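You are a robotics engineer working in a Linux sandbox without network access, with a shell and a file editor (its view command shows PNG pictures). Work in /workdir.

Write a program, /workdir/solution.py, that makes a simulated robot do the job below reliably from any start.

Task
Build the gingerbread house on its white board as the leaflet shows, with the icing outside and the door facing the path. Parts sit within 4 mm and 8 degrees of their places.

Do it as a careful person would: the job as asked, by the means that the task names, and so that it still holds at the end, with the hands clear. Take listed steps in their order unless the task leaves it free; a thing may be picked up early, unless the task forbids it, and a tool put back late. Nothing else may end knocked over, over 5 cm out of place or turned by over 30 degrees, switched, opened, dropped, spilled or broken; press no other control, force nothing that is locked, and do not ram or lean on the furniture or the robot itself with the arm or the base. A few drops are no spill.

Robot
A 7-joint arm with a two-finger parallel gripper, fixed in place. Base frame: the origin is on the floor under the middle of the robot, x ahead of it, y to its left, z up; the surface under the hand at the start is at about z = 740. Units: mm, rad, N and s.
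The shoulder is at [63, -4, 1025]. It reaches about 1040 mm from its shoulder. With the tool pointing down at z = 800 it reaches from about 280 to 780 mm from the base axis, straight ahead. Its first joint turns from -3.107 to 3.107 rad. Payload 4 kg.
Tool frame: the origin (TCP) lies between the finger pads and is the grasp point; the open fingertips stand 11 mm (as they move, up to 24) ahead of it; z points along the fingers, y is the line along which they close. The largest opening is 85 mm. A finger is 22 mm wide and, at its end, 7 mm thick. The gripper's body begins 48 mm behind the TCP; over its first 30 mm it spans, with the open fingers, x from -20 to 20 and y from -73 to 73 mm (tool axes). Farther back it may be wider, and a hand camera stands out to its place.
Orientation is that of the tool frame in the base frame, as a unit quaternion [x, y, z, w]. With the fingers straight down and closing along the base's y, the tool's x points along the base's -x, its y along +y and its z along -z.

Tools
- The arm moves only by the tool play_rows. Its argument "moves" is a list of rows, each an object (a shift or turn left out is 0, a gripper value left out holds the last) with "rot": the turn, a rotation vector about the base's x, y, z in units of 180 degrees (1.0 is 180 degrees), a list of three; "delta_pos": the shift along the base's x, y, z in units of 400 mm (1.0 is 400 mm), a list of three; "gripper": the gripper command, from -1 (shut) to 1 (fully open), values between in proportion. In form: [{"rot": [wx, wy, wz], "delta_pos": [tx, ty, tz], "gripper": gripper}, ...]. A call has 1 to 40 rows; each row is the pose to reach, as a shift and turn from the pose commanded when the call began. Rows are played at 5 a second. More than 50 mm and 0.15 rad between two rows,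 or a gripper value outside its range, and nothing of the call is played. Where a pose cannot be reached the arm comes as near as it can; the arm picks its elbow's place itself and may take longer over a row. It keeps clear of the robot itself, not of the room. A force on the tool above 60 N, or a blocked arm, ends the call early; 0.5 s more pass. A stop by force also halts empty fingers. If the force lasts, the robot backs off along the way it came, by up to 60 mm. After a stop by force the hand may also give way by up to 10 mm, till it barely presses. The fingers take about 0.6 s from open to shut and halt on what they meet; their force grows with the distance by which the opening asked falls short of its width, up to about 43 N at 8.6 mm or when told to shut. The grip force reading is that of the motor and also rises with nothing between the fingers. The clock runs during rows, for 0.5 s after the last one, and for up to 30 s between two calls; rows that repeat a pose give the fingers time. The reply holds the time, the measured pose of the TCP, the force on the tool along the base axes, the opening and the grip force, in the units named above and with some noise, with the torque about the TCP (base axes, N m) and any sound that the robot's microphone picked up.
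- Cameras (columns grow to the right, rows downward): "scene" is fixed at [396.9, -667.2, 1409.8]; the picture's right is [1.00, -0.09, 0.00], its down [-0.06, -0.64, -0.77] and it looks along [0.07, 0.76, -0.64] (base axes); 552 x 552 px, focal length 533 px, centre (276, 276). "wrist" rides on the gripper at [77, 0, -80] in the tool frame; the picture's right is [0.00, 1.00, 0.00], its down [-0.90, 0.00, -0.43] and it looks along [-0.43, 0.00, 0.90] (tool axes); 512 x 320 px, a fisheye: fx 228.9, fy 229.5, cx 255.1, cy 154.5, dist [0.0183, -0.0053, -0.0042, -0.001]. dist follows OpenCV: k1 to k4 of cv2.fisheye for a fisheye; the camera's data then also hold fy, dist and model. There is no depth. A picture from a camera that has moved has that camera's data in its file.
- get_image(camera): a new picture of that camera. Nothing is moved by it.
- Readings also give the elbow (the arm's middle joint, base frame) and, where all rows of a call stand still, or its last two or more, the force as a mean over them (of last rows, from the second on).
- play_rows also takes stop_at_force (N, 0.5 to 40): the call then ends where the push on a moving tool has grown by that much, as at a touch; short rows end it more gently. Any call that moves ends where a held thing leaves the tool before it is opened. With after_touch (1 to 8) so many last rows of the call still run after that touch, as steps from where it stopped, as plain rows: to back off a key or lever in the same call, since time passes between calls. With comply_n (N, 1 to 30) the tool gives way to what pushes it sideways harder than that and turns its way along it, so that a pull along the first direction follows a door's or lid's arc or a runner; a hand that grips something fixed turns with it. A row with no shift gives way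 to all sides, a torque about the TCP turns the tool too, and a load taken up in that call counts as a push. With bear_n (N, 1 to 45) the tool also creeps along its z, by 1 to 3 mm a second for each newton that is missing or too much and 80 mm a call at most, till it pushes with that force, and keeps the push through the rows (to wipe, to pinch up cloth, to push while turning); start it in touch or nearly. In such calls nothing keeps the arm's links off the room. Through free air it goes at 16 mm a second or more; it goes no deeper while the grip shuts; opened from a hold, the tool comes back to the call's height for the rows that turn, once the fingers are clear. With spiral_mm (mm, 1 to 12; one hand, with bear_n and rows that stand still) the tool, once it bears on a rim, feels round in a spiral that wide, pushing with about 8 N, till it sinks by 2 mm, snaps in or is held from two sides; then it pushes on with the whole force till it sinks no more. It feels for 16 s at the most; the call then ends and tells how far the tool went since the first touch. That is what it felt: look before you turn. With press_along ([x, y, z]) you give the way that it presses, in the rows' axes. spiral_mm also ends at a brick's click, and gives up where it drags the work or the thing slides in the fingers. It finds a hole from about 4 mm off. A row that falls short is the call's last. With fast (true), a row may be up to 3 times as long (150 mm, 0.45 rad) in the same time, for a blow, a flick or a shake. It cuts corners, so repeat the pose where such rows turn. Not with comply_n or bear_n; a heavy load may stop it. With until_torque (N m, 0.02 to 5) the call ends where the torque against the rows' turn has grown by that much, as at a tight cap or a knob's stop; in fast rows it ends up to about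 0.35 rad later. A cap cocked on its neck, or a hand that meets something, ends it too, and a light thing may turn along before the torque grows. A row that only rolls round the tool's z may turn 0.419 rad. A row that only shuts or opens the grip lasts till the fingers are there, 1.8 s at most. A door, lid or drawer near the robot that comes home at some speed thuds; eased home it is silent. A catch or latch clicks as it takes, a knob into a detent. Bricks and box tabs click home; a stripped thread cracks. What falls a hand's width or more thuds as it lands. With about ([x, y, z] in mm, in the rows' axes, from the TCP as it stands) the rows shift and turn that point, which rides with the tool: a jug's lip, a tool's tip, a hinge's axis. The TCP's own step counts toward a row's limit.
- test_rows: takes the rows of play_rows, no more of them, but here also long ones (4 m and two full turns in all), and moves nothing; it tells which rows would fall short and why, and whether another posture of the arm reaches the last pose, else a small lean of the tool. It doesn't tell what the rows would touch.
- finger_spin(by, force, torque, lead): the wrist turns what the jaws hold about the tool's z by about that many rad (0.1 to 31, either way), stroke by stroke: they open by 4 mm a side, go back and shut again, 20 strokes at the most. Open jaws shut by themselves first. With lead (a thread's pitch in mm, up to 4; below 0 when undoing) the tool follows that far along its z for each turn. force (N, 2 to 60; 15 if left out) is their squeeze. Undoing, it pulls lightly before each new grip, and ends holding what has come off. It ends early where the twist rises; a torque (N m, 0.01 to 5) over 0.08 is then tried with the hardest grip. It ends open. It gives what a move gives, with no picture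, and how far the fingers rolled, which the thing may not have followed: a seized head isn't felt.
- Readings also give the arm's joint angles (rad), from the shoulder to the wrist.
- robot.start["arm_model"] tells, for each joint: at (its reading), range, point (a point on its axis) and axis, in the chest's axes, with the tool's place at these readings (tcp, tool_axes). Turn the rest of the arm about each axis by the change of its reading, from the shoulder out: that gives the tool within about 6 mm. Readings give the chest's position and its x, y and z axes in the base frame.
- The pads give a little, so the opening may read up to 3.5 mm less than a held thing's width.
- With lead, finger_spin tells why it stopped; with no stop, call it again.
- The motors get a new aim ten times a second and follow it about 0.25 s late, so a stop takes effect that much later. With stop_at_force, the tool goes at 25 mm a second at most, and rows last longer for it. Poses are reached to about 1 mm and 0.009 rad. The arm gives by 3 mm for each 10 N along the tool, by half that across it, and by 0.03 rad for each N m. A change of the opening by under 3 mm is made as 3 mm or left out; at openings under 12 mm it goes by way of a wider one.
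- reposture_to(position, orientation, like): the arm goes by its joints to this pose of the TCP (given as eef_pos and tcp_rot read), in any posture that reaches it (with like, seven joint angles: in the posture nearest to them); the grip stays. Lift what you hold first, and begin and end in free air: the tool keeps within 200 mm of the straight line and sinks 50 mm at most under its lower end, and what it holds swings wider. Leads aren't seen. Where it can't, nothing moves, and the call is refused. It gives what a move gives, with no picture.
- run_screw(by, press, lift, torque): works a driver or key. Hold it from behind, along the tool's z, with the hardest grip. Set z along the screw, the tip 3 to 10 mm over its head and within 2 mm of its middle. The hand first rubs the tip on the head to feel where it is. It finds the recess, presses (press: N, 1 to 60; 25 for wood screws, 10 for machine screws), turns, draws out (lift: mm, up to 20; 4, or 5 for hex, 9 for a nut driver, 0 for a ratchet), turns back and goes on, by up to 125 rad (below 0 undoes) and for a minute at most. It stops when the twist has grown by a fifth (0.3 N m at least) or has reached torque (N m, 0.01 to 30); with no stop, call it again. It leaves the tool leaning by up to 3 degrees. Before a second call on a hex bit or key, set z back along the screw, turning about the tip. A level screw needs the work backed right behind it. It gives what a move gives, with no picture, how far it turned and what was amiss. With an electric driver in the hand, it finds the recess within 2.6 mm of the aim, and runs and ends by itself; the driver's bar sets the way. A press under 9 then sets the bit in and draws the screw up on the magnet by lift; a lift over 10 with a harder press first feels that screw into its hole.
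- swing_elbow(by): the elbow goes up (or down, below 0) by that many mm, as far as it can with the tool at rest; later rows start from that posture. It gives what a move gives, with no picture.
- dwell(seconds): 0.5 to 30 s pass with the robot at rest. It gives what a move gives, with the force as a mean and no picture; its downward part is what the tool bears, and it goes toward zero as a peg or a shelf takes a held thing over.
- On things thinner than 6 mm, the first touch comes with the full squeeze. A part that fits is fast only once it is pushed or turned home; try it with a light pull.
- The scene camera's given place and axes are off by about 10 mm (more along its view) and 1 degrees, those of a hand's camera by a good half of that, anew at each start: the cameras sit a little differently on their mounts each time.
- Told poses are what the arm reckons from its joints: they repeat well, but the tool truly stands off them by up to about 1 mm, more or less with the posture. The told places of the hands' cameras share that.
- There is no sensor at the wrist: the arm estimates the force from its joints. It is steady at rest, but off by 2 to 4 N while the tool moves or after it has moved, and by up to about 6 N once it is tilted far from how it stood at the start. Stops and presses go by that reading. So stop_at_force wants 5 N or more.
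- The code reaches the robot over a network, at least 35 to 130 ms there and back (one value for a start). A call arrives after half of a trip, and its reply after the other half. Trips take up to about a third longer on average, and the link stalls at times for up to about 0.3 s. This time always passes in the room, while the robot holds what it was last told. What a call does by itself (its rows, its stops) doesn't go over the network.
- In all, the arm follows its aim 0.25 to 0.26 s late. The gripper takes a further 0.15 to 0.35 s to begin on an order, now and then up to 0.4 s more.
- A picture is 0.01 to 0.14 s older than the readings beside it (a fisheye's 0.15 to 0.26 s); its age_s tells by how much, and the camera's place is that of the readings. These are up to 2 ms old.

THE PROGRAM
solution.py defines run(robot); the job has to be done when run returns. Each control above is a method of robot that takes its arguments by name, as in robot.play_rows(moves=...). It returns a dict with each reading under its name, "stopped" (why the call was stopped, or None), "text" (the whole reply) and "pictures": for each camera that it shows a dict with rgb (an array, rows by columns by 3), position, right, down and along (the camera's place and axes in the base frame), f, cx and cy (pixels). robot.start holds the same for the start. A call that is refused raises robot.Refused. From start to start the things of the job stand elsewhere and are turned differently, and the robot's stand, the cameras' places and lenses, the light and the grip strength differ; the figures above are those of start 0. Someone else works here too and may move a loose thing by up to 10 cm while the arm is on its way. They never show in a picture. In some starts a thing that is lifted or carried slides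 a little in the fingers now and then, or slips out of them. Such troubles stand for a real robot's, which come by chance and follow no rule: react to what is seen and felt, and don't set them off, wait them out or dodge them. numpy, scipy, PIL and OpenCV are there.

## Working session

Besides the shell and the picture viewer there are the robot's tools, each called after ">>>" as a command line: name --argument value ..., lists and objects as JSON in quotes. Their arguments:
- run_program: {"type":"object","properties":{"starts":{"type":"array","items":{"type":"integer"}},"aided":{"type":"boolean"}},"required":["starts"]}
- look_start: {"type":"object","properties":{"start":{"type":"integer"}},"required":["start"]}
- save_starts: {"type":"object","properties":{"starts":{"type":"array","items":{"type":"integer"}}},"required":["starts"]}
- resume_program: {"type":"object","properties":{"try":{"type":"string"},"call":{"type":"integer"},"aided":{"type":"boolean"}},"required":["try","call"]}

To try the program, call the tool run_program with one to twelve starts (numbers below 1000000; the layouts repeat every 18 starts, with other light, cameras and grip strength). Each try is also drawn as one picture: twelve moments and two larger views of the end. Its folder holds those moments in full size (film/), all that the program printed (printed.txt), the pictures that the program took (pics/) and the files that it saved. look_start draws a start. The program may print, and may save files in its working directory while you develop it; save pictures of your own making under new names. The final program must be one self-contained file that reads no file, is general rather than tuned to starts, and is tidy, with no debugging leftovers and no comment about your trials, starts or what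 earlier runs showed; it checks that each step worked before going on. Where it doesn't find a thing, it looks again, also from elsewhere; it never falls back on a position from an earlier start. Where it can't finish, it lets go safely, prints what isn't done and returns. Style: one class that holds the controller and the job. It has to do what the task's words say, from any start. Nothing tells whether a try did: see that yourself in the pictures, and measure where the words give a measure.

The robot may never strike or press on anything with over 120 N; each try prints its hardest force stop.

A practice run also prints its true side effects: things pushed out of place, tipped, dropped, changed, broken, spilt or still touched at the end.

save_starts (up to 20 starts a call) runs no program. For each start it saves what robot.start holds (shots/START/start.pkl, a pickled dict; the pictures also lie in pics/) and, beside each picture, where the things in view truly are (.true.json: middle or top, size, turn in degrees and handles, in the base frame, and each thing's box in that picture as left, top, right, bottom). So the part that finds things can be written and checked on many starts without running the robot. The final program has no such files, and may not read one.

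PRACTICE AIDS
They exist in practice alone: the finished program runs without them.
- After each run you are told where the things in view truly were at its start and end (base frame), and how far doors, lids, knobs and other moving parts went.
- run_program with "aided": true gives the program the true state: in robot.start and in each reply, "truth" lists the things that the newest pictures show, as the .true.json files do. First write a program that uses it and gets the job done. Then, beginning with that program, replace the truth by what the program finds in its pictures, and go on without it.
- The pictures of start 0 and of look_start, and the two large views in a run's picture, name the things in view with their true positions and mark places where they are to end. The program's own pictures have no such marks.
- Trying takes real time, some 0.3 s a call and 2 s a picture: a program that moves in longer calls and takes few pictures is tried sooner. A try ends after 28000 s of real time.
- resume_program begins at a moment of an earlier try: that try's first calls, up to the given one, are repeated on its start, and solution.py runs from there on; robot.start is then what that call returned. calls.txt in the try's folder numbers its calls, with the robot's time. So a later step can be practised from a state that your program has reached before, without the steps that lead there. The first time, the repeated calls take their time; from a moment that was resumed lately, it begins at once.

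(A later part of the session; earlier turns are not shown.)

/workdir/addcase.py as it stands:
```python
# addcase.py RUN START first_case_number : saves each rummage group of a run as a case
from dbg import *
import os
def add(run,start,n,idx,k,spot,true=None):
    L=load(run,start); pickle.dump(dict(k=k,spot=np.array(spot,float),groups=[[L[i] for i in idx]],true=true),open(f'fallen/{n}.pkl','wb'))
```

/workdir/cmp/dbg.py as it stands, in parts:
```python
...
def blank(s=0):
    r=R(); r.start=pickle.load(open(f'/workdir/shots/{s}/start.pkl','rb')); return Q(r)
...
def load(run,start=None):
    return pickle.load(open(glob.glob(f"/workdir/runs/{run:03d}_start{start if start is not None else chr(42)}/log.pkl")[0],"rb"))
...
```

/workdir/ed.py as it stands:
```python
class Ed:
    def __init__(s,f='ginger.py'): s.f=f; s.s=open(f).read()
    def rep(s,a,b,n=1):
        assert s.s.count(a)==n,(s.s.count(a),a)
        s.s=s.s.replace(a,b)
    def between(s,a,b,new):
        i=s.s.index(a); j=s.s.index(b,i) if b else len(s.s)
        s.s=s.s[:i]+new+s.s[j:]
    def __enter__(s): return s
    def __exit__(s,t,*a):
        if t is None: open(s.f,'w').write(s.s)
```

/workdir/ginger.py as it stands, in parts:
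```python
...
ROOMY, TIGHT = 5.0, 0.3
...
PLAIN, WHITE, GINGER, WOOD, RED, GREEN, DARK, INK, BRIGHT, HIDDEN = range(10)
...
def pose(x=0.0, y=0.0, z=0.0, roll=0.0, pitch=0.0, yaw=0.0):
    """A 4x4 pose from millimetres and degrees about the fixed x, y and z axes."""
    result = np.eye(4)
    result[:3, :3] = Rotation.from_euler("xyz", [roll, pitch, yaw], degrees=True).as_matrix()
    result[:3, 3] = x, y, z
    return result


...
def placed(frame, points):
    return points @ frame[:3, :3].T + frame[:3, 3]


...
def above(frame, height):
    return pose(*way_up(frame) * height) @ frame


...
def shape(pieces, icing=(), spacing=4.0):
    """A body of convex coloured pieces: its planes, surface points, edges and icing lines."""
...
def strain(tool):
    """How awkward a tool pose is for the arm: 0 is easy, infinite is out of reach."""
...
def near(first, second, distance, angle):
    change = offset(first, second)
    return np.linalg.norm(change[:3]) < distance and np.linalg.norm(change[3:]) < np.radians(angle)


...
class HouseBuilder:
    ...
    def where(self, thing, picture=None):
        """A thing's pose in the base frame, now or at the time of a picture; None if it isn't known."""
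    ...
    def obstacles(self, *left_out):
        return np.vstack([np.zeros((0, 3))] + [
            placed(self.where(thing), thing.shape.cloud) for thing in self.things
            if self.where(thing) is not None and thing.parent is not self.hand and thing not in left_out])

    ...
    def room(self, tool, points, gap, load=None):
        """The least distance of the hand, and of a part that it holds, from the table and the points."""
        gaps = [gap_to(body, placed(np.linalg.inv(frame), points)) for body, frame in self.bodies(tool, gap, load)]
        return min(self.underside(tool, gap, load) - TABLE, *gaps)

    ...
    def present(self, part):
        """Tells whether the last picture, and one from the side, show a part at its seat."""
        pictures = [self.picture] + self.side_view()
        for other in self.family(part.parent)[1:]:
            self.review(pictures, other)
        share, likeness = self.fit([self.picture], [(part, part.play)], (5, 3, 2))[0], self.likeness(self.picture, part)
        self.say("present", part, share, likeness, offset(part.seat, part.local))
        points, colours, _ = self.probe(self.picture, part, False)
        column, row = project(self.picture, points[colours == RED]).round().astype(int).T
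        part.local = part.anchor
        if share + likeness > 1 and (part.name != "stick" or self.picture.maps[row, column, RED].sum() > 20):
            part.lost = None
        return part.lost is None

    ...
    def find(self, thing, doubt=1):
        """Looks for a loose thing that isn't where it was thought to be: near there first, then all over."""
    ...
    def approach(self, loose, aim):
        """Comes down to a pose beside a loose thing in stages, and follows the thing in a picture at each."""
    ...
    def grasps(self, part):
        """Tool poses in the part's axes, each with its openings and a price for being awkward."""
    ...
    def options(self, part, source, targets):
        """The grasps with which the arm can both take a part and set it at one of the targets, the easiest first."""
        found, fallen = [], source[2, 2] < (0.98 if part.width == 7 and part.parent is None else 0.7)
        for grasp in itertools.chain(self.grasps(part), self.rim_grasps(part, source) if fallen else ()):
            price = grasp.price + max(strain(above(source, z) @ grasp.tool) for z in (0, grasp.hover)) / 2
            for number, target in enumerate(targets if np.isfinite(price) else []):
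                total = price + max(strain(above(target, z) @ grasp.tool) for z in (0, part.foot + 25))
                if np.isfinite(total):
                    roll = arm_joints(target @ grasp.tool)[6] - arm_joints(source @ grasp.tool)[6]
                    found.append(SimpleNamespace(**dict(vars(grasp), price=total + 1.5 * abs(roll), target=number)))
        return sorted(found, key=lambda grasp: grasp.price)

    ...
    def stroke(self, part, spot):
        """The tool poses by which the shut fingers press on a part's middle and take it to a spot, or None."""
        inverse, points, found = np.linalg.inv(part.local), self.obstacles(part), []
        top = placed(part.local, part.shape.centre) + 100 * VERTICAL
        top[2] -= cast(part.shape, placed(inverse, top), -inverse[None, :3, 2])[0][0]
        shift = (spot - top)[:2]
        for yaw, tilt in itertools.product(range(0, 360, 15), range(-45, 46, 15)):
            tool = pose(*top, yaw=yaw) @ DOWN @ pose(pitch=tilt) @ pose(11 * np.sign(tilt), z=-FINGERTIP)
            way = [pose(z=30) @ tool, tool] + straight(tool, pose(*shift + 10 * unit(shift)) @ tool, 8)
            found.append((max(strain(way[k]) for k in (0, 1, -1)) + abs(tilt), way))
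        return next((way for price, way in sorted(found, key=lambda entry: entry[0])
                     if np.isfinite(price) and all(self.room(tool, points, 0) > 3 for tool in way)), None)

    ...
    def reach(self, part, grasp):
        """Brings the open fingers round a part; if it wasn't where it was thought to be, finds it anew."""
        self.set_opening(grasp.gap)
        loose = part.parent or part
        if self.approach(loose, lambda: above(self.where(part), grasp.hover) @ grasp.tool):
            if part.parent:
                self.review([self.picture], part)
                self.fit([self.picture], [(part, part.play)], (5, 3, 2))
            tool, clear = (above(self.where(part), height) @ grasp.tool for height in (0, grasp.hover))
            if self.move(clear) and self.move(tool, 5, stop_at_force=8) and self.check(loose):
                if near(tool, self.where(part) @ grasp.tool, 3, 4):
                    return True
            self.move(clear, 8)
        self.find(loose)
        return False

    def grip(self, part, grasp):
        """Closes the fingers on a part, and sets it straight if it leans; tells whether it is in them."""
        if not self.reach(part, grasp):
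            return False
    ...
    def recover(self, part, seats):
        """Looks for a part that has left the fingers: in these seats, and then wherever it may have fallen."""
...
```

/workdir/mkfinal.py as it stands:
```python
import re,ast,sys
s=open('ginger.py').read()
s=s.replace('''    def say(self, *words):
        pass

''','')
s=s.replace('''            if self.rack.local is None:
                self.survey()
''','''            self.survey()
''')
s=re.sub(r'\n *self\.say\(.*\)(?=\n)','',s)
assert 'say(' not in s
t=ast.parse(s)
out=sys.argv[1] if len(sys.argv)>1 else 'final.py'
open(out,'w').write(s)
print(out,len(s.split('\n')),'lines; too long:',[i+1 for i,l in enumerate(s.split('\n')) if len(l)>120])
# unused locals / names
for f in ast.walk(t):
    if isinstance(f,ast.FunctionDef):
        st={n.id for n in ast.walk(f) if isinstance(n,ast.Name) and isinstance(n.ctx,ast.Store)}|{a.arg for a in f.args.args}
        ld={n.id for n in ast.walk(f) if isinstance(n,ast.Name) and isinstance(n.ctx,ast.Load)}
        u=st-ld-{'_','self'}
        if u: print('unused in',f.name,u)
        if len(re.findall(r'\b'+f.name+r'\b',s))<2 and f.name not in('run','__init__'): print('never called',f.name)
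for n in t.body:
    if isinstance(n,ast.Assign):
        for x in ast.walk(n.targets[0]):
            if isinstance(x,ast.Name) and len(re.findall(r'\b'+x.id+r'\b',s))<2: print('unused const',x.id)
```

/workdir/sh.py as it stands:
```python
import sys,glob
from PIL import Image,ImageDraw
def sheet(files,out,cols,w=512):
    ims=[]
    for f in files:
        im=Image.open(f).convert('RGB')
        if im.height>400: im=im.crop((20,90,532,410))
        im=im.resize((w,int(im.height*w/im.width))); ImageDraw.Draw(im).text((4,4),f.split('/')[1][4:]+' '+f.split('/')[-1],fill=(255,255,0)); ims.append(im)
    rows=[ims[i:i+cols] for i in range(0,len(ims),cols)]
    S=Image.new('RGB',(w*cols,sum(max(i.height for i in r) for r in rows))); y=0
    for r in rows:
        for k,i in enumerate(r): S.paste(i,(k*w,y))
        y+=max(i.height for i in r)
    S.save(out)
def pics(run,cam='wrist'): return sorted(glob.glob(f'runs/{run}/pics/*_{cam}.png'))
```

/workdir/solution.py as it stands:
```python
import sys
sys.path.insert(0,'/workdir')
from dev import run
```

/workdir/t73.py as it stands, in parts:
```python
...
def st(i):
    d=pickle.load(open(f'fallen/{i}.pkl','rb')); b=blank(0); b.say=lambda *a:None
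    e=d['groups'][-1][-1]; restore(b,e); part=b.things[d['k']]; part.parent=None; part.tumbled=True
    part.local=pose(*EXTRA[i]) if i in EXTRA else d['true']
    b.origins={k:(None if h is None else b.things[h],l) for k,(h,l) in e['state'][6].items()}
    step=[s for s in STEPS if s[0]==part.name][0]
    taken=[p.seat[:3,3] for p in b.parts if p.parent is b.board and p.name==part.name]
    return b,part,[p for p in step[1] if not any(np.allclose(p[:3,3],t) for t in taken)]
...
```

```bash
cd /workdir && python - <<'EOF'
from ed import Ed
with Ed() as e:
    e.rep('''        if share + likeness > 1 and (part.name != "stick" or self.picture.maps[row, column, RED].sum() > 20):
            part.lost = None
''','''        coloured = part.name != "stick" or self.picture.maps[row, column, RED].sum() > 20
        if share > 0.5 and share + likeness > 1.1 and coloured:
            part.lost = None
''')
    e.rep('''        loose = part.parent or part
        if self.approach(loose, lambda''','''        loose = part.parent or part
        before = loose.local
        if self.approach(loose, lambda''')
    e.rep('''        self.find(loose)
        return False
''','''        self.find(loose)
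        if part.parent and near(before, loose.local, 5, 3):
            part.lost = placed(self.where(part), part.shape.centre)
            self.recover(part, [(part.parent, part.seat)])
        return False
''')
    e.rep('''for k in (0, 1, -1)) + abs(tilt), way))''','''for k in (0, 1, -1)) + abs(abs(tilt) - 15), way))''')
    e.rep('''                if np.isfinite(total):
                    roll =''','''                camera_beneath = (target @ grasp.tool)[2, 0] < -0.93
                if np.isfinite(total) and not camera_beneath:
                    roll =''')
EOF
grep -n "rummage\|tumbled" runs/057_start1/dev.txt | cut -c1-150; grep -n "rummage\|tumbled\|carry" runs/057_start16/dev.txt | tail -16 | cut -c1-170; tail -5 runs/057_start1/dev.txt | cut -c1-200
```

```text
54:#16 c41 t=96 rummage wrist real=106 q=[ 0.2  0.8 -0.3  0.9  0.   1.3 -2. ]
55:#17 c44 t=114 rummage wrist real=118 q=[ 0.7  1.  -0.9  0.8  1.   1.6  1.6]
63:   tumbled window gable [629.13 454.91 764.95  -0.08  -0.46 -83.53] 2.03 0.92 [629.13 454.91 764.95  -0.08  -0.46 -83.53]
366:   carry wall 27.04 [-35.08   0.    68.82 180.    10.   180.  ] [589.05 -37.21 760.3   -0.22   0.36 -74.85]
391:   carry wall 27.05 [-35.08   0.    68.82 180.    10.   180.  ] [589.05 -37.21 760.3   -0.22   0.36 -74.85]
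423:   carry door gable 1.34 [ -0.   0. 102. 180.   0. 180.] [ 624.99   27.81  760.45    0.03    0.17 -165.01]
457:#158 c411 t=991 rummage wrist real=1109 q=[ 0.7  0.9 -0.6  0.8  0.7  1.6  1.3]
458:#159 c414 t=1006 rummage wrist real=1119 q=[ 0.1  0.9 -0.2  0.7 -0.1  1.5 -1.5]
465:   tumbled door gable [649.66 315.6  760.04 -89.92   0.63 -91.82] 2.12 0.82 [649.66 315.6  760.04 -89.92   0.63 -91.82]
466:   carry door gable 78.93 [  0.   -13.71  94.97   0.   -60.08 -90.  ] [ 494.24  515.76  743.5   -90.      0.   -135.  ]
477:#167 c428 t=1050 rummage wrist real=1176 q=[ 0.1  0.9 -0.1  0.7 -0.2  1.5 -1.7]
478:#168 c431 t=1067 rummage wrist real=1186 q=[ 0.5  0.9 -0.6  0.9  0.7  1.5  1.6]
485:   tumbled door gable [649.25 315.19 760.9  -90.38   0.24 -91.8 ] 2.17 0.86 [649.25 315.19 760.9  -90.38   0.24 -91.8 ]
486:   carry door gable 78.93 [ -0.   -13.74  94.86   0.   -59.62 -90.  ] [ 494.24  515.76  743.5   -90.      0.   -135.  ]
519:   carry door gable 72.62 [ 0.   -9.84 91.5   0.   89.99 90.  ] [ 624.66   25.18  760.19    0.03   -0.01 -164.89]
607:   carry door gable 71.98 [-0.   -9.84 91.49  0.   89.91 90.  ] [ 624.08   25.38  759.41   -0.01   -0.02 -163.99]
694:   carry door gable 72.25 [ 0.   -9.84 91.48 -0.   89.89 90.  ] [ 624.86   24.93  758.74   -0.     -0.01 -164.37]
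777:   carry door gable 72.45 [ 0.   -9.84 91.49 -0.   89.96 90.  ] [ 625.65   25.78  758.59   -0.01   -0.02 -164.64]
850:   carry door gable 72.51 [ 0.   -9.84 91.5  -0.   89.98 90.  ] [ 624.97   27.46  760.87   -0.01   -0.12 -164.52]
   iced window gable [629.13 454.91 764.95   0.08   0.46  96.47] 78.80
   tumbled window gable [629.13 454.91 764.95  -0.08  -0.46 -83.53] 2.03 0.92 [629.13 454.91 764.95  -0.08  -0.46 -83.53]
Stopped: the arm can't take the window gable to its place.
Not done: window gable, door gable, wall, wall, tree, tree, roof, roof, chimney, stick, stick.
#19 c47 t=135 run scene real=154 q=[ 0.7  0.9 -0.9  0.8  1.   1.6  1.6]
```

```bash
cd /workdir && cat > t80.py <<'EOF'
from addcase import *
add(57,1,133,[16,17],4,[629,455],pose(629.13,454.91,764.95,-0.08,-0.46,-83.53))
add(57,16,134,[158,159],5,[650,316],pose(649.66,315.6,760.04,-89.92,0.63,-91.82))
add(57,16,135,[167,168],5,[650,316],pose(494.24,515.76,743.5,-90,0,-135))
L=load(57,16)
i=[k for k,e in enumerate(L) if e['tag']=='rummage']; print(i)
EOF
python t80.py; python -c "
from dbg import *
b=blank(0); print([(t.number,t.name) for t in b.things])"; python t73.py "[133,134,135]"; sed -n 130,150p runs/057_start16/dev.txt | cut -c1-100 >/dev/null; grep -n "tumbled wall" runs/057_start16/dev.txt | head -2
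```

```text
[59, 60, 62, 63, 65, 66, 68, 69, 71, 72, 74, 75, 77, 78, 80, 81, 158, 159, 167, 168]
[(0, 'board'), (1, 'rack'), (2, 'tray'), (3, 'leaflet'), (4, 'window gable'), (5, 'door gable'), (6, 'wall'), (7, 'wall'), (8, 'tree'), (9, 'tree'), (10, 'roof'), (11, 'roof'), (12, 'chimney'), (13, 'stick'), (14, 'stick')]
133 window gable [629 455 765   0   0 -84] stuck [] 6s
134 door gable [650 316 760 -90   1 -92] ok ['table*78', 'board*76'] 2s
135 door gable [ 494  516  744  -90    0 -135] ok ['board*76'] 0s
189:   tumbled wall [510.73 309.38 759.85 -89.36   0.06 -89.04] 2.03 0.90 [510.73 309.38 759.85 -89.36   0.06 -89.04]
201:   tumbled wall [510.88 302.42 760.39 -89.76   0.26 -89.  ] 2.01 0.91 [510.88 302.42 760.39 -89.76   0.26 -89.  ]
```

```bash
cd /workdir && cat > t81.py <<'EOF'
from t73 import *
b,part,places=st(133)
print(p6(b.where(b.things[5])), p6(b.rack.local), p6(np.linalg.inv(b.rack.local)@part.local))
pts=b.obstacles(part); src=part.local
for piv in [(0,90,0),(0,100,0),(0,105,0),(35,68,0),(-35,68,0),(45,55,0),(-45,55,0)]:
    part.pivots=[piv]
    for gap in (26,20,15):
        res=[]
        for g in b.grasps(part):
            if np.isfinite(max(strain(above(src,z)@g.tool) for z in (0,45))):
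                res.append((round(min(b.room(above(src,z)@g.tool,pts,gap) for z in (0,20,40)),1),int(g.price)))
        print(piv,gap,sorted(res)[::-1][:4])
EOF
python t81.py
```

```text
[602.55 447.29 754.84   0.06  -0.04 -84.02] [542.88 441.03 754.79   0.06  -0.04 -84.02] [-4.8  87.24 10.08 -0.14 -0.42  0.49]
(0, 90, 0) 26 [(np.float64(-3.1), 66), (np.float64(-3.1), 66), (np.float64(-3.1), 50), (np.float64(-3.1), 50)]
(0, 90, 0) 20 [(np.float64(-0.1), 50), (np.float64(-0.1), 50), (np.float64(-0.1), 36), (np.float64(-0.1), 36)]
(0, 90, 0) 15 [(np.float64(2.4), 36), (np.float64(2.4), 36), (np.float64(2.4), 24), (np.float64(2.4), 24)]
(0, 100, 0) 26 [(np.float64(-3.0), 66), (np.float64(-3.0), 66), (np.float64(-3.0), 50), (np.float64(-3.0), 50)]
(0, 100, 0) 20 [(np.float64(-0.0), 36), (np.float64(-0.0), 36), (np.float64(-0.0), 24), (np.float64(-0.0), 24)]
(0, 100, 0) 15 [(np.float64(2.5), 24), (np.float64(2.5), 24), (np.float64(2.5), 14), (np.float64(2.5), 14)]
(0, 105, 0) 26 [(np.float64(-3.0), 66), (np.float64(-3.0), 66), (np.float64(-3.0), 50), (np.float64(-3.0), 50)]
(0, 105, 0) 20 [(np.float64(-0.0), 66), (np.float64(-0.0), 66), (np.float64(-0.0), 50), (np.float64(-0.0), 50)]
(0, 105, 0) 15 [(np.float64(2.5), 66), (np.float64(2.5), 66), (np.float64(2.5), 50), (np.float64(2.5), 50)]
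(35, 68, 0) 26 [(np.float64(-2.8), 66), (np.float64(-2.8), 66), (np.float64(-2.9), 50), (np.float64(-2.9), 50)]
(35, 68, 0) 20 [(np.float64(0.1), 66), (np.float64(0.1), 66), (np.float64(-1.1), 50), (np.float64(-1.1), 50)]
(35, 68, 0) 15 [(np.float64(1.1), 66), (np.float64(1.1), 66), (np.float64(0.2), 50), (np.float64(0.2), 50)]
(-35, 68, 0) 26 [(np.float64(-8.4), 14), (np.float64(-8.4), 14), (np.float64(-8.8), 24), (np.float64(-8.8), 24)]
(-35, 68, 0) 20 [(np.float64(-7.5), 14), (np.float64(-7.5), 14), (np.float64(-7.8), 24), (np.float64(-7.8), 24)]
(-35, 68, 0) 15 [(np.float64(-6.2), 14), (np.float64(-6.2), 14), (np.float64(-7.3), 24), (np.float64(-7.3), 24)]
(45, 55, 0) 26 [(np.float64(-2.8), 66), (np.float64(-2.8), 66), (np.float64(-2.8), 50), (np.float64(-2.8), 50)]
(45, 55, 0) 20 [(np.float64(0.2), 66), (np.float64(0.2), 66), (np.float64(0.2), 50), (np.float64(0.2), 50)]
(45, 55, 0) 15 [(np.float64(2.7), 66), (np.float64(2.7), 66), (np.float64(2.7), 50), (np.float64(2.7), 50)]
(-45, 55, 0) 26 [(np.float64(-14.4), 14), (np.float64(-14.4), 14), (np.float64(-16.1), 36), (np.float64(-16.1), 36)]
(-45, 55, 0) 20 [(np.float64(-14.4), 14), (np.float64(-14.4), 14), (np.float64(-16.1), 36), (np.float64(-16.1), 36)]
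(-45, 55, 0) 15 [(np.float64(-14.7), 14), (np.float64(-14.7), 14), (np.float64(-16.3), 24), (np.float64(-16.3), 24)]
```

```bash
cd /workdir && python - <<'EOF'
from ed import Ed
with Ed() as e:
    e.rep('''        for grasp in self.options(part, source, targets):
            ends = (targets''','''        for grasp in self.options(part, source, targets):
            if margin == TIGHT and not grasp.rim:
                grasp.gap = grasp.release - 3
            ends = (targets''')
EOF
(python t73.py "[133]+list(range(100,117))" > o1.txt 2>&1 &) ; python t73.py "list(range(117,133))" > o2.txt 2>&1; sleep 20; cat o1.txt o2.txt | cut -c1-170
```

```text
133 window gable [629 455 765   0   0 -84] ok ['board19'] 6s
100 roof [ 438  211  741   -1    0 -121] ok ['board8'] 0s
101 roof [ 636  -41  780 -126    0   -1] ok ['flat[ 500. -330.]', 'board4'] 4s
102 roof [ 636  -44  779 -127    0    0] ok ['flat[ 500. -330.]', 'board4'] 4s
103 roof [ 806   -2  765 -162   -3   95] ok ['drag[-0. 30.]', 'flat[ 553. -230.]', 'board44'] 32s
104 roof [553 -23 796  58   0 -11] ok ['board0'] 0s
105 roof [573 125 800  62   0 -57] ok ['board21'] 0s
106 roof [ 524 -131  756    0    0  -43] ok ['board44'] 0s
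107 roof [ 569  -85  763 -160   -2  -16] ok ['table*79', 'flat[ 530. -120.]', 'board0'] 27s
108 roof [ 507 -132  740    0    0   -1] ok ['board0'] 0s
109 roof [ 581  -35  778 -129    0  -17] ok ['flat[ 800. -330.]', 'board37'] 5s
110 roof [ 475 -312  740   -1    0  179] ok ['board4'] 0s
111 roof [ 616 -280  754    2  -11   76] ok ['board2'] 0s
112 roof [ 808   31  763 -172   -3   93] ok ['drag[-23. -87.]', 'flat[530. 480.]', 'tray3', 'board50'] 32s
113 roof [ 636  -43  781 -129    0   -1] ok ['flat[ 500. -330.]', 'board4'] 2s
114 roof [ 521 -319  740   -1    0  176] ok ['board4'] 0s
115 window gable [738 375 762  36   2 -93] ok ['rack^35', 'shift rack', 'board13'] 3s
116 window gable [625 440 762 -99  -1 -86] ok ['table*79', 'board*80'] 6s
117 wall [405 453 766   0   0 -86] ok ['board2'] 0s
118 door gable [533 441 760  90   0 -87] ok ['rack*81', 'board0'] 1s
119 window gable [670 421 766   0   0 -84] ok ['board24'] 0s
120 wall [497 433 765   0  -1 -84] ok ['board1'] 0s
121 wall [561 419 765   0   0 -84] ok ['board36'] 1s
122 window gable [599 418 766  18   0 -95] ok ['board*89'] 11s
123 window gable [ 660  333  764 -100   -1  -78] ok ['table*80', 'rack*92', 'board4'] 7s
124 door gable [588 337 759  90   0 -78] ok ['table*71', 'rack*92', 'board0'] 9s
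125 door gable [499 490 742  90   0  -1] ok ['table*77', 'rack*91', 'board0'] 6s
126 wall [553 298 766   0   0 -89] ok ['rack^0', 'board1'] 60s
127 window gable [692 409 765   0   0 -83] ok ['board32'] 4s
128 window gable [748 403 744 -90   0 -93] ok ['table*85', 'board*79'] 5s
129 wall [ 561  314  765    0    0 -100] ok ['board1'] 0s
130 door gable [ 652  312  759  -90    0 -101] ok ['table*78', 'rack*84', 'board10'] 4s
131 tree [ 535  371  760  -90    0 -166] ok ['rack*85', 'board6'] 1s
132 tree [ 535  371  760  -90    0 -166] ok ['rack*80', 'board18'] 1s
```

```bash
cd /workdir && cp ginger.py old/ginger_v19.py && rm -f sabotage.json hook.py && python mkfinal.py && cp final.py solution.py && python -c "import ast;ast.parse(open('solution.py').read())" && grep -n "open(\|pickle\|say" solution.py
```

```text
final.py 1745 lines; too long: []
826:        """Refines the pose of a loose thing and its parts; if the picture doesn't show it there, says so."""
```

>>> run_program --starts '[110,111,112,113,114,115,116,117,118,119,120,121]'

```text
start 110: the program ran to its end; ended at 587 s after 355 calls; force stops 0; side effects: none; picture: runs/058_start110/film.png
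truly, at the start (base frame, mm): slotted house board middle [604.0, 119.0, 750.0], turned -74.0 degrees; gingerbread window gable middle [613.0, 439.0, 807.0], turned -76.0 degrees; gingerbread door gable middle [555.0, 425.0, 807.0], turned -76.0 degrees; gingerbread wall middle [497.0, 410.0, 783.0], turned -76.0 degrees; gingerbread roof middle [552.0, -197.0, 768.0], turned 78.0 degrees; gingerbread fir tree middle [370.0, 422.0, 784.0], turned -76.0 degrees; peppermint stick middle [642.0, -143.0, 781.0], turned -88.0 degrees; gingerbread wall middle [439.0, 396.0, 783.0], turned -76.0 degrees; gingerbread roof middle [374.0, -163.0, 768.0], turned -103.0 degrees; gingerbread fir tree middle [391.0, 341.0, 784.0], turned -76.0 degrees; peppermint stick middle [646.0, -263.0, 781.0], turned -88.0 degrees; gingerbread chimney middle [706.0, -93.0, 767.0], turned -179.0 degrees; wall rack middle [497.0, 410.0, 748.0], turned -76.0 degrees
truly, at the end (base frame, mm): slotted house board middle [604.0, 119.0, 750.0], turned -74.0 degrees; gingerbread window gable middle [672.0, 139.0, 811.0], turned 106.0 degrees; gingerbread door gable middle [570.0, 110.0, 811.0], turned -74.0 degrees; gingerbread wall middle [636.0, 74.0, 787.0], turned 16.0 degrees; gingerbread roof middle [610.0, 165.0, 851.0], turned -164.0 degrees; gingerbread fir tree middle [578.0, 9.0, 788.0], turned -74.0 degrees; peppermint stick middle [537.0, 63.0, 785.0], turned -74.0 degrees; gingerbread wall middle [608.0, 173.0, 787.0], turned -164.0 degrees; gingerbread roof middle [633.0, 84.0, 851.0], turned 16.0 degrees; gingerbread fir tree middle [524.0, 200.0, 788.0], turned -75.0 degrees; peppermint stick middle [518.0, 132.0, 785.0], turned -44.0 degrees; gingerbread chimney middle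 [622.0, 125.0, 882.0], turned -74.0 degrees; wall rack middle [498.0, 411.0, 748.0], turned -76.0 degrees; leaflet middle [859.0, 131.0, 873.0], turned -90.0 degrees
The house is built.

start 111: the program ran to its end; ended at 570 s after 349 calls; force stops 0; side effects: none; picture: runs/058_start111/film.png
truly, at the start (base frame, mm): slotted house board middle [647.0, 104.0, 750.0], turned 93.0 degrees; gingerbread window gable middle [719.0, 418.0, 807.0], turned -83.0 degrees; gingerbread door gable middle [659.0, 411.0, 807.0], turned -83.0 degrees; gingerbread wall middle [600.0, 403.0, 783.0], turned -83.0 degrees; gingerbread roof middle [627.0, -164.0, 768.0], turned -95.0 degrees; gingerbread fir tree middle [475.0, 430.0, 784.0], turned -83.0 degrees; peppermint stick middle [717.0, -111.0, 781.0], turned -95.0 degrees; gingerbread wall middle [540.0, 395.0, 783.0], turned -83.0 degrees; gingerbread roof middle [476.0, -152.0, 768.0], turned 150.0 degrees; gingerbread fir tree middle [486.0, 346.0, 784.0], turned -83.0 degrees; peppermint stick middle [707.0, -231.0, 781.0], turned -95.0 degrees; gingerbread chimney middle [784.0, -106.0, 767.0], turned -81.0 degrees; roof rack middle [587.0, -161.0, 748.0], turned -95.0 degrees
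truly, at the end (base frame, mm): slotted house board middle [647.0, 104.0, 750.0], turned 93.0 degrees; gingerbread window gable middle [576.0, 101.0, 811.0], turned -87.0 degrees; gingerbread door gable middle [682.0, 106.0, 811.0], turned 93.0 degrees; gingerbread wall middle [632.0, 51.0, 787.0], turned 3.0 degrees; gingerbread roof middle [631.0, 61.0, 851.0], turned 3.0 degrees; gingerbread fir tree middle [698.0, 205.0, 788.0], turned 93.0 degrees; peppermint stick middle [729.0, 71.0, 785.0], turned -87.0 degrees; gingerbread wall middle [627.0, 154.0, 787.0], turned -178.0 degrees; gingerbread roof middle [627.0, 145.0, 851.0], turned -177.0 degrees; gingerbread fir tree middle [706.0, 7.0, 788.0], turned 92.0 degrees; peppermint stick middle [726.0, 144.0, 785.0], turned -59.0 degrees; gingerbread chimney middle [629.0, 103.0, 882.0], turned -87.0 degrees; leaflet middle [959.0, 0.0, 873.0], turned -77.0 degrees; roof rack middle [587.0, -161.0, 748.0], turned -95.0 degrees; wall rack middle [600.0, 403.0, 748.0], turned -83.0 degrees
The house is built.

start 112: the program ran to its end; ended at 956 s after 494 calls; force stops 0; side effects: none; picture: runs/058_start112/film.png
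truly, at the start (base frame, mm): slotted house board middle [548.0, 51.0, 750.0], turned -100.0 degrees; gingerbread window gable middle [689.0, 382.0, 807.0], turned -82.0 degrees; gingerbread door gable middle [629.0, 373.0, 807.0], turned -82.0 degrees; gingerbread wall middle [570.0, 365.0, 783.0], turned -82.0 degrees; gingerbread roof middle [598.0, -236.0, 768.0], turned -91.0 degrees; gingerbread fir tree middle [445.0, 390.0, 784.0], turned -82.0 degrees; peppermint stick middle [684.0, -177.0, 781.0], turned -91.0 degrees; gingerbread wall middle [511.0, 356.0, 783.0], turned -82.0 degrees; gingerbread roof middle [441.0, -321.0, 768.0], turned -1.0 degrees; gingerbread fir tree middle [457.0, 306.0, 784.0], turned -82.0 degrees; peppermint stick middle [682.0, -297.0, 781.0], turned -91.0 degrees; gingerbread chimney middle [766.0, -111.0, 767.0], turned -83.0 degrees; wall rack middle [570.0, 365.0, 748.0], turned -82.0 degrees
truly, at the end (base frame, mm): slotted house board middle [548.0, 51.0, 750.0], turned -100.0 degrees; gingerbread window gable middle [619.0, 37.0, 811.0], turned 79.0 degrees; gingerbread door gable middle [514.0, 57.0, 811.0], turned -100.0 degrees; gingerbread wall middle [576.0, 98.0, 787.0], turned 170.0 degrees; gingerbread roof middle [574.0, 89.0, 851.0], turned 169.0 degrees; gingerbread fir tree middle [477.0, -37.0, 788.0], turned -100.0 degrees; peppermint stick middle [463.0, 30.0, 785.0], turned -86.0 degrees; gingerbread wall middle [557.0, -3.0, 787.0], turned -10.0 degrees; gingerbread roof middle [559.0, 6.0, 851.0], turned -11.0 degrees; gingerbread fir tree middle [513.0, 159.0, 788.0], turned -100.0 degrees; peppermint stick middle [476.0, 100.0, 785.0], turned -41.0 degrees; gingerbread chimney middle [566.0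, 47.0, 882.0], turned -101.0 degrees; wall rack middle [570.0, 365.0, 748.0], turned -82.0 degrees; leaflet middle [877.0, 154.0, 873.0], turned -95.0 degrees
The house is built.

start 113: the program ran to its end; ended at 623 s after 373 calls; force stops 0; side effects: none; picture: runs/058_start113/film.png
truly, at the start (base frame, mm): slotted house board middle [640.0, 149.0, 750.0], turned 33.0 degrees; gingerbread window gable middle [729.0, 480.0, 807.0], turned -76.0 degrees; gingerbread door gable middle [671.0, 466.0, 807.0], turned -76.0 degrees; gingerbread wall middle [612.0, 451.0, 783.0], turned -76.0 degrees; gingerbread roof middle [645.0, -132.0, 768.0], turned -88.0 degrees; gingerbread fir tree middle [486.0, 463.0, 784.0], turned -76.0 degrees; peppermint stick middle [728.0, -69.0, 781.0], turned -88.0 degrees; gingerbread wall middle [554.0, 437.0, 783.0], turned -76.0 degrees; gingerbread roof middle [494.0, -180.0, 768.0], turned -63.0 degrees; gingerbread fir tree middle [506.0, 381.0, 784.0], turned -76.0 degrees; peppermint stick middle [732.0, -189.0, 781.0], turned -88.0 degrees; gingerbread chimney middle [805.0, -61.0, 767.0], turned 159.0 degrees; roof rack middle [605.0, -133.0, 748.0], turned -88.0 degrees; wall rack middle [612.0, 451.0, 748.0], turned -76.0 degrees
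truly, at the end (base frame, mm): slotted house board middle [640.0, 149.0, 750.0], turned 33.0 degrees; gingerbread window gable middle [601.0, 208.0, 811.0], turned -147.0 degrees; gingerbread door gable middle [659.0, 119.0, 811.0], turned 33.0 degrees; gingerbread roof middle [594.0, 141.0, 851.0], turned -57.0 degrees; gingerbread fir tree middle [586.0, 49.0, 788.0], turned 33.0 degrees; peppermint stick middle [654.0, 62.0, 785.0], turned -87.0 degrees; gingerbread wall middle [673.0, 192.0, 787.0], turned 123.0 degrees; gingerbread roof middle [665.0, 187.0, 851.0], turned 123.0 degrees; gingerbread fir tree middle [753.0, 158.0, 788.0], turned 33.0 degrees; peppermint stick middle [714.0, 102.0, 785.0], turned -57.0 degrees; gingerbread chimney middle [630.0, 164.0, 882.0], turned -147.0 degrees; leaflet middle [941.0, 219.0, 873.0], turned -96.0 degrees; roof rack middle [605.0, -133.0, 748.0], turned -88.0 degrees; wall rack middle [579.0, 433.0, 748.0], turned -94.0 degrees
The house is built.

start 114: the program ran to its end; ended at 545 s after 349 calls; force stops 0; side effects: none; picture: runs/058_start114/film.png
truly, at the start (base frame, mm): slotted house board middle [508.0, 28.0, 750.0], turned 19.0 degrees; gingerbread window gable middle [639.0, 370.0, 807.0], turned -79.0 degrees; gingerbread door gable middle [580.0, 358.0, 807.0], turned -79.0 degrees; gingerbread wall middle [521.0, 346.0, 783.0], turned -79.0 degrees; gingerbread roof middle [573.0, -258.0, 768.0], turned -87.0 degrees; gingerbread fir tree middle [395.0, 364.0, 784.0], turned -79.0 degrees; peppermint stick middle [655.0, -193.0, 781.0], turned -87.0 degrees; gingerbread wall middle [462.0, 335.0, 783.0], turned -79.0 degrees; gingerbread roof middle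 [427.0, -283.0, 768.0], turned -27.0 degrees; gingerbread fir tree middle [412.0, 282.0, 784.0], turned -79.0 degrees; peppermint stick middle [662.0, -313.0, 781.0], turned -87.0 degrees; gingerbread chimney middle [781.0, -188.0, 767.0], turned -11.0 degrees; wall rack middle [521.0, 346.0, 748.0], turned -79.0 degrees
truly, at the end (base frame, mm): slotted house board middle [508.0, 28.0, 750.0], turned 19.0 degrees; gingerbread window gable middle [485.0, 96.0, 811.0], turned -161.0 degrees; gingerbread door gable middle [520.0, -5.0, 811.0], turned 19.0 degrees; gingerbread roof middle [463.0, 31.0, 851.0], turned -71.0 degrees; gingerbread fir tree middle [620.0, 9.0, 788.0], turned 19.0 degrees; peppermint stick middle [569.0, -36.0, 785.0], turned -60.0 degrees; gingerbread wall middle [454.0, 28.0, 787.0], turned -71.0 degrees; gingerbread roof middle [542.0, 59.0, 851.0], turned 109.0 degrees; gingerbread fir tree middle [433.0, -57.0, 788.0], turned 19.0 degrees; peppermint stick middle [501.0, -59.0, 785.0], turned -71.0 degrees; gingerbread chimney middle [503.0, 46.0, 882.0], turned 19.0 degrees; roof rack middle [533.0, -260.0, 748.0], turned -87.0 degrees; leaflet middle [856.0, 175.0, 873.0], turned -75.0 degrees
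The house is built.

start 115: the program ran to its end; ended at 687 s after 445 calls; force stops 0; side effects: none; picture: runs/058_start115/film.png
truly, at the start (base frame, mm): slotted house board middle [537.0, 122.0, 750.0], turned -7.0 degrees; gingerbread window gable middle [662.0, 362.0, 807.0], turned -89.0 degrees; gingerbread door gable middle [602.0, 360.0, 807.0], turned -89.0 degrees; gingerbread wall middle [542.0, 359.0, 783.0], turned -89.0 degrees; gingerbread roof middle [585.0, -116.0, 768.0], turned -93.0 degrees; gingerbread fir tree middle [421.0, 398.0, 784.0], turned -89.0 degrees; peppermint stick middle [673.0, -62.0, 781.0], turned -93.0 degrees; gingerbread wall middle [482.0, 358.0, 783.0], turned -89.0 degrees; gingerbread roof middle [460.0, -109.0, 768.0], turned -93.0 degrees; gingerbread fir tree middle [423.0, 314.0, 784.0], turned -89.0 degrees; peppermint stick middle [666.0, -182.0, 781.0], turned -93.0 degrees; gingerbread chimney middle [725.0, -120.0, 767.0], turned 119.0 degrees; wall rack middle [542.0, 359.0, 748.0], turned -89.0 degrees
truly, at the end (base frame, mm): slotted house board middle [537.0, 122.0, 750.0], turned -7.0 degrees; gingerbread window gable middle [546.0, 193.0, 811.0], turned 173.0 degrees; gingerbread door gable middle [532.0, 87.0, 811.0], turned -7.0 degrees; gingerbread roof middle [581.0, 135.0, 851.0], turned 82.0 degrees; gingerbread fir tree middle [629.0, 55.0, 788.0], turned -7.0 degrees; peppermint stick middle [562.0, 39.0, 785.0], turned -97.0 degrees; gingerbread wall middle [489.0, 146.0, 787.0], turned -97.0 degrees; gingerbread roof middle [498.0, 146.0, 851.0], turned -98.0 degrees; gingerbread fir tree middle [432.0, 81.0, 788.0], turned -8.0 degrees; peppermint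 stick middle [491.0, 48.0, 785.0], turned -67.0 degrees; gingerbread chimney middle [539.0, 140.0, 882.0], turned 172.0 degrees; roof rack middle [545.0, -114.0, 748.0], turned -93.0 degrees
The house is built.

start 116: the program ran to its end; ended at 1109 s after 583 calls; force stops 0; side effects: none; picture: runs/058_start116/film.png
truly, at the start (base frame, mm): slotted house board middle [617.0, 65.0, 750.0], turned 82.0 degrees; gingerbread window gable middle [727.0, 317.0, 807.0], turned -101.0 degrees; gingerbread door gable middle [668.0, 328.0, 807.0], turned -101.0 degrees; gingerbread wall middle [609.0, 340.0, 783.0], turned -101.0 degrees; gingerbread roof middle [679.0, -262.0, 768.0], turned -82.0 degrees; gingerbread fir tree middle [499.0, 404.0, 784.0], turned -101.0 degrees; peppermint stick middle [755.0, -191.0, 781.0], turned -82.0 degrees; gingerbread wall middle [550.0, 351.0, 783.0], turned -101.0 degrees; gingerbread roof middle [535.0, -261.0, 768.0], turned -28.0 degrees; gingerbread fir tree middle [484.0, 321.0, 784.0], turned -101.0 degrees; peppermint stick middle [771.0, -310.0, 781.0], turned -82.0 degrees; gingerbread chimney middle [775.0, -76.0, 767.0], turned 118.0 degrees
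truly, at the end (base frame, mm): slotted house board middle [617.0, 65.0, 750.0], turned 82.0 degrees; gingerbread window gable middle [546.0, 76.0, 811.0], turned -99.0 degrees; gingerbread door gable middle [652.0, 59.0, 811.0], turned 81.0 degrees; gingerbread roof middle [605.0, 109.0, 851.0], turned 171.0 degrees; gingerbread fir tree middle [686.0, 155.0, 788.0], turned 82.0 degrees; peppermint stick middle [691.0, 17.0, 785.0], turned 142.0 degrees; gingerbread wall middle [607.0, 119.0, 787.0], turned 172.0 degrees; gingerbread roof middle [593.0, 26.0, 851.0], turned -9.0 degrees; gingerbread fir tree middle [656.0, -42.0, 788.0], turned 82.0 degrees; peppermint stick middle [701.0, 89.0, 785.0], turned -24.0 degrees; gingerbread chimney middle [598.0, 68.0, 882.0], turned 81.0 degrees; leaflet middle [957.0, 73.0, 873.0], turned -86.0 degrees; wall rack middle [610.0, 340.0, 748.0], turned -101.0 degrees; roof rack middle [639.0, -267.0, 748.0], turned -82.0 degrees
The house is built.

start 117: the program ran to its end; ended at 577 s after 365 calls; force stops 0; side effects: none; picture: runs/058_start117/film.png
truly, at the start (base frame, mm): slotted house board middle [659.0, 48.0, 750.0], turned -13.0 degrees; gingerbread window gable middle [731.0, 280.0, 807.0], turned -90.0 degrees; gingerbread door gable middle [671.0, 280.0, 807.0], turned -90.0 degrees; gingerbread wall middle [611.0, 280.0, 783.0], turned -90.0 degrees; gingerbread roof middle [653.0, -213.0, 768.0], turned -93.0 degrees; gingerbread fir tree middle [491.0, 323.0, 784.0], turned -90.0 degrees; peppermint stick middle [741.0, -157.0, 781.0], turned -93.0 degrees; gingerbread wall middle [551.0, 281.0, 783.0], turned -90.0 degrees; gingerbread roof middle [510.0,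 -240.0, 768.0], turned 86.0 degrees; gingerbread fir tree middle [491.0, 239.0, 784.0], turned -90.0 degrees; peppermint stick middle [735.0, -277.0, 781.0], turned -93.0 degrees; gingerbread chimney middle [885.0, -223.0, 767.0], turned -138.0 degrees; wall rack middle [611.0, 280.0, 748.0], turned -90.0 degrees
truly, at the end (base frame, mm): slotted house board middle [659.0, 48.0, 750.0], turned -13.0 degrees; gingerbread window gable middle [675.0, 118.0, 811.0], turned 167.0 degrees; gingerbread door gable middle [652.0, 14.0, 811.0], turned -13.0 degrees; gingerbread roof middle [622.0, 75.0, 851.0], turned -103.0 degrees; gingerbread fir tree middle [743.0, -27.0, 788.0], turned -12.0 degrees; peppermint stick middle [677.0, -37.0, 785.0], turned -42.0 degrees; gingerbread wall middle [613.0, 77.0, 787.0], turned -103.0 degrees; gingerbread roof middle [705.0, 57.0, 851.0], turned 77.0 degrees; gingerbread fir tree middle [551.0, 16.0, 788.0], turned -13.0 degrees; peppermint stick middle [606.0, -22.0, 785.0], turned -12.0 degrees; gingerbread chimney middle [663.0, 65.0, 882.0], turned -13.0 degrees; wall rack middle [611.0, 280.0, 748.0], turned -90.0 degrees; leaflet middle [956.0, 96.0, 873.0], turned -89.0 degrees
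The house is built.

start 118: the program ran to its end; ended at 564 s after 347 calls; force stops 0; side effects: none; picture: runs/058_start118/film.png
truly, at the start (base frame, mm): slotted house board middle [534.0, 77.0, 750.0], turned -5.0 degrees; gingerbread window gable middle [674.0, 384.0, 807.0], turned -101.0 degrees; gingerbread door gable middle [615.0, 396.0, 807.0], turned -101.0 degrees; gingerbread wall middle [556.0, 407.0, 783.0], turned -101.0 degrees; gingerbread roof middle [594.0, -193.0, 768.0], turned -91.0 degrees; gingerbread fir tree middle [447.0, 472.0, 784.0], turned -101.0 degrees; peppermint stick middle [680.0, -134.0, 781.0], turned -91.0 degrees; gingerbread wall middle [498.0, 419.0, 783.0], turned -101.0 degrees; gingerbread roof middle [444.0, -196.0, 768.0], turned -26.0 degrees; gingerbread fir tree middle [430.0, 390.0, 784.0], turned -101.0 degrees; peppermint stick middle [678.0, -254.0, 781.0], turned -91.0 degrees; gingerbread chimney middle [749.0, -77.0, 767.0], turned -95.0 degrees; wall rack middle [556.0, 407.0, 748.0], turned -101.0 degrees; roof rack middle [554.0, -192.0, 748.0], turned -91.0 degrees
truly, at the end (base frame, mm): slotted house board middle [534.0, 77.0, 750.0], turned -5.0 degrees; gingerbread window gable middle [540.0, 148.0, 811.0], turned 175.0 degrees; gingerbread door gable middle [531.0, 42.0, 811.0], turned -5.0 degrees; gingerbread roof middle [494.0, 99.0, 851.0], turned -95.0 degrees; gingerbread fir tree middle [629.0, 14.0, 788.0], turned -5.0 degrees; peppermint stick middle [563.0, -6.0, 785.0], turned -65.0 degrees; gingerbread roof middle [578.0, 92.0, 851.0], turned 85.0 degrees; gingerbread fir tree middle [431.0, 30.0, 788.0], turned -5.0 degrees; peppermint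 stick middle [491.0, 1.0, 785.0], turned -64.0 degrees; gingerbread chimney middle [536.0, 96.0, 882.0], turned -5.0 degrees; roof rack middle [554.0, -192.0, 748.0], turned -91.0 degrees
The house is built.

start 119: the program ran to its end; ended at 578 s after 357 calls; force stops 0; side effects: none; picture: runs/058_start119/film.png
truly, at the start (base frame, mm): slotted house board middle [509.0, 105.0, 750.0], turned 105.0 degrees; gingerbread window gable middle [633.0, 403.0, 807.0], turned -95.0 degrees; gingerbread door gable middle [573.0, 408.0, 807.0], turned -95.0 degrees; gingerbread wall middle [513.0, 413.0, 783.0], turned -95.0 degrees; gingerbread roof middle [523.0, -257.0, 768.0], turned -81.0 degrees; gingerbread fir tree middle [398.0, 466.0, 784.0], turned -95.0 degrees; peppermint stick middle [612.0, -122.0, 781.0], turned -83.0 degrees; gingerbread wall middle [454.0, 419.0, 783.0], turned -95.0 degrees; gingerbread roof middle [391.0, -254.0, 768.0], turned -55.0 degrees; gingerbread fir tree middle [390.0, 382.0, 784.0], turned -95.0 degrees; peppermint stick middle [628.0, -241.0, 781.0], turned -83.0 degrees; gingerbread chimney middle [702.0, -145.0, 767.0], turned 5.0 degrees; wall rack middle [513.0, 413.0, 748.0], turned -95.0 degrees
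truly, at the end (base frame, mm): slotted house board middle [509.0, 105.0, 750.0], turned 105.0 degrees; gingerbread window gable middle [440.0, 86.0, 811.0], turned -75.0 degrees; gingerbread door gable middle [543.0, 114.0, 811.0], turned 105.0 degrees; gingerbread roof middle [481.0, 141.0, 851.0], turned -165.0 degrees; gingerbread fir tree middle [537.0, 214.0, 788.0], turned 105.0 degrees; peppermint stick middle [577.0, 160.0, 785.0], turned -45.0 degrees; gingerbread wall middle [478.0, 151.0, 787.0], turned -165.0 degrees; gingerbread roof middle [503.0, 59.0, 851.0], turned 15.0 degrees; gingerbread fir tree middle [587.0, 23.0, 788.0], turned 105.0 degrees; peppermint stick middle [595.0, 91.0, 785.0], turned -46.0 degrees; gingerbread chimney middle [492.0, 100.0, 882.0], turned 105.0 degrees; leaflet middle [829.0, 201.0, 873.0], turned -95.0 degrees; wall rack middle [514.0, 413.0, 748.0], turned -95.0 degrees; roof rack middle [496.0, -197.0, 748.0], turned -83.0 degrees
The house is built.

start 120: the program ran to its end; ended at 634 s after 370 calls; force stops 0; side effects: none; picture: runs/058_start120/film.png
truly, at the start (base frame, mm): slotted house board middle [682.0, 125.0, 750.0], turned 166.0 degrees; gingerbread window gable middle [703.0, 445.0, 807.0], turned -84.0 degrees; gingerbread door gable middle [644.0, 438.0, 807.0], turned -84.0 degrees; gingerbread wall middle [584.0, 432.0, 783.0], turned -84.0 degrees; gingerbread roof middle [663.0, -124.0, 768.0], turned -87.0 degrees; gingerbread fir tree middle [460.0, 460.0, 784.0], turned -84.0 degrees; peppermint stick middle [745.0, -60.0, 781.0], turned -87.0 degrees; gingerbread wall middle [524.0, 425.0, 783.0], turned -84.0 degrees; gingerbread roof middle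 [538.0, -131.0, 768.0], turned -87.0 degrees; gingerbread fir tree middle [469.0, 377.0, 784.0], turned -84.0 degrees; peppermint stick middle [751.0, -180.0, 781.0], turned -87.0 degrees; gingerbread chimney middle [832.0, -93.0, 767.0], turned 15.0 degrees; wall rack middle [584.0, 432.0, 748.0], turned -84.0 degrees
truly, at the end (base frame, mm): slotted house board middle [682.0, 125.0, 750.0], turned 166.0 degrees; gingerbread window gable middle [666.0, 55.0, 811.0], turned -14.0 degrees; gingerbread door gable middle [690.0, 158.0, 811.0], turned 166.0 degrees; gingerbread roof middle [637.0, 117.0, 851.0], turned -103.0 degrees; gingerbread fir tree middle [792.0, 154.0, 788.0], turned 167.0 degrees; peppermint stick middle [735.0, 194.0, 785.0], turned -80.0 degrees; gingerbread wall middle [627.0, 119.0, 787.0], turned -103.0 degrees; gingerbread roof middle [719.0, 97.0, 851.0], turned 77.0 degrees; gingerbread fir tree middle [598.0, 201.0, 788.0], turned 167.0 degrees; peppermint stick middle [666.0, 211.0, 785.0], turned -133.0 degrees; gingerbread chimney middle [678.0, 106.0, 882.0], turned -13.0 degrees; wall rack middle [550.0, 415.0, 748.0], turned -102.0 degrees; leaflet middle [949.0, 190.0, 873.0], turned -91.0 degrees
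The house is built.

start 121: the program ran to its end; ended at 550 s after 352 calls; force stops 0; side effects: none; picture: runs/058_start121/film.png
truly, at the start (base frame, mm): slotted house board middle [586.0, 123.0, 750.0], turned -9.0 degrees; gingerbread window gable middle [594.0, 368.0, 807.0], turned -88.0 degrees; gingerbread door gable middle [534.0, 366.0, 807.0], turned -88.0 degrees; gingerbread wall middle [474.0, 364.0, 783.0], turned -88.0 degrees; gingerbread roof middle [561.0, -144.0, 768.0], turned -98.0 degrees; gingerbread fir tree middle [353.0, 402.0, 784.0], turned -88.0 degrees; peppermint stick middle [653.0, -95.0, 781.0], turned -98.0 degrees; gingerbread wall middle [414.0, 362.0, 783.0], turned -88.0 degrees; gingerbread roof middle [420.0, -112.0, 768.0], turned 6.0 degrees; gingerbread fir tree middle [356.0, 318.0, 784.0], turned -88.0 degrees; peppermint stick middle [637.0, -214.0, 781.0], turned -98.0 degrees; gingerbread chimney middle [766.0, -171.0, 767.0], turned 125.0 degrees; roof rack middle [521.0, -139.0, 748.0], turned -98.0 degrees; wall rack middle [474.0, 364.0, 748.0], turned -88.0 degrees
truly, at the end (base frame, mm): slotted house board middle [586.0, 123.0, 750.0], turned -9.0 degrees; gingerbread window gable middle [598.0, 193.0, 811.0], turned 171.0 degrees; gingerbread door gable middle [580.0, 88.0, 811.0], turned -9.0 degrees; gingerbread roof middle [547.0, 147.0, 851.0], turned -99.0 degrees; gingerbread fir tree middle [675.0, 53.0, 788.0], turned -9.0 degrees; peppermint stick middle [609.0, 38.0, 785.0], turned -99.0 degrees; gingerbread wall middle [538.0, 148.0, 787.0], turned -99.0 degrees; gingerbread roof middle [631.0, 134.0, 851.0], turned 81.0 degrees; gingerbread fir tree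 middle [480.0, 85.0, 788.0], turned -10.0 degrees; peppermint stick middle [537.0, 50.0, 785.0], turned -69.0 degrees; gingerbread chimney middle [589.0, 141.0, 882.0], turned 171.0 degrees; roof rack middle [521.0, -139.0, 748.0], turned -98.0 degrees; leaflet middle [854.0, 109.0, 873.0], turned -92.0 degrees
The house is built.
```

```bash
cd /workdir && cp solution.py old/solution_058.py && cat judge.py | head -30; ls runs/058_start112; python - <<'EOF'
from sh import *
fs=[pics(f'058_start{s}')[-1] for s in range(110,122)]
sheet(fs,'v/a.png',4,w=420)
EOF
for s in 112 115 116; do echo == $s; grep -n -i "thud\|left the\|slip\|leaves\|dropp" runs/058_start$s/calls.txt | cut -c1-220 | head; done; head -5 runs/058_start112/calls.txt | cut -c1-250
```

```text
import sys,glob,pickle
from ginger import *
from truth import NAMES,CZ,tpose
np.set_printoptions(suppress=True,precision=1,linewidth=200)
SH={'window gable':gable_shape(False),'door gable':gable_shape(True),'wall':wall_shape(),'tree':tree_shape(),'roof':roof_shape(),'chimney':chimney_shape(),'stick':stick_shape()}
for f in sorted(glob.glob(f'runs/{int(sys.argv[1]):03d}_start*/log.pkl')):
    L=pickle.load(open(f,'rb'))
    B=[t for e in L for t in e['truth'] or [] if t['name']=='slotted house board'][-1]; B=tpose(B)
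    out=[]
    for name,places,_ in STEPS:
        for pl in places:
            F=B@pl; c=placed(F,SH[name].centre); best=None
            for e in L:
                for t in e['truth'] or []:
                    if NAMES.get(t['name'])==name and np.linalg.norm(c-t['centre'])<20: best=t
            if best is None: out.append(f'{name}:MISSING'); continue
            d=np.linalg.norm(c-best['centre']); tl=abs(best['tilt']-np.degrees(np.arccos(min(F[2,2],1))))
            y=(best['yaw']-np.degrees(np.arctan2(F[1,0],F[0,0]))+180)%360-180
            y=0 if name=='stick' else min(abs(y),180-abs(y)) if name=='chimney' else abs(y)
            out.append(f"{name[:4]} {d:.1f}/{tl:.0f}/{y:.0f}"+('!!' if d>2.5 or tl>3.5 or y>3.5 else ''))
    print(f.split('/')[1],' '.join(out))
calls.txt
film
film.png
pics
printed.txt
solution.py
== 112
== 115
== 116
1 2.9 s play_rows
2 3.0 s get_image
3 7.2 s play_rows
4 7.3 s get_image
5 16.2 s play_rows
```

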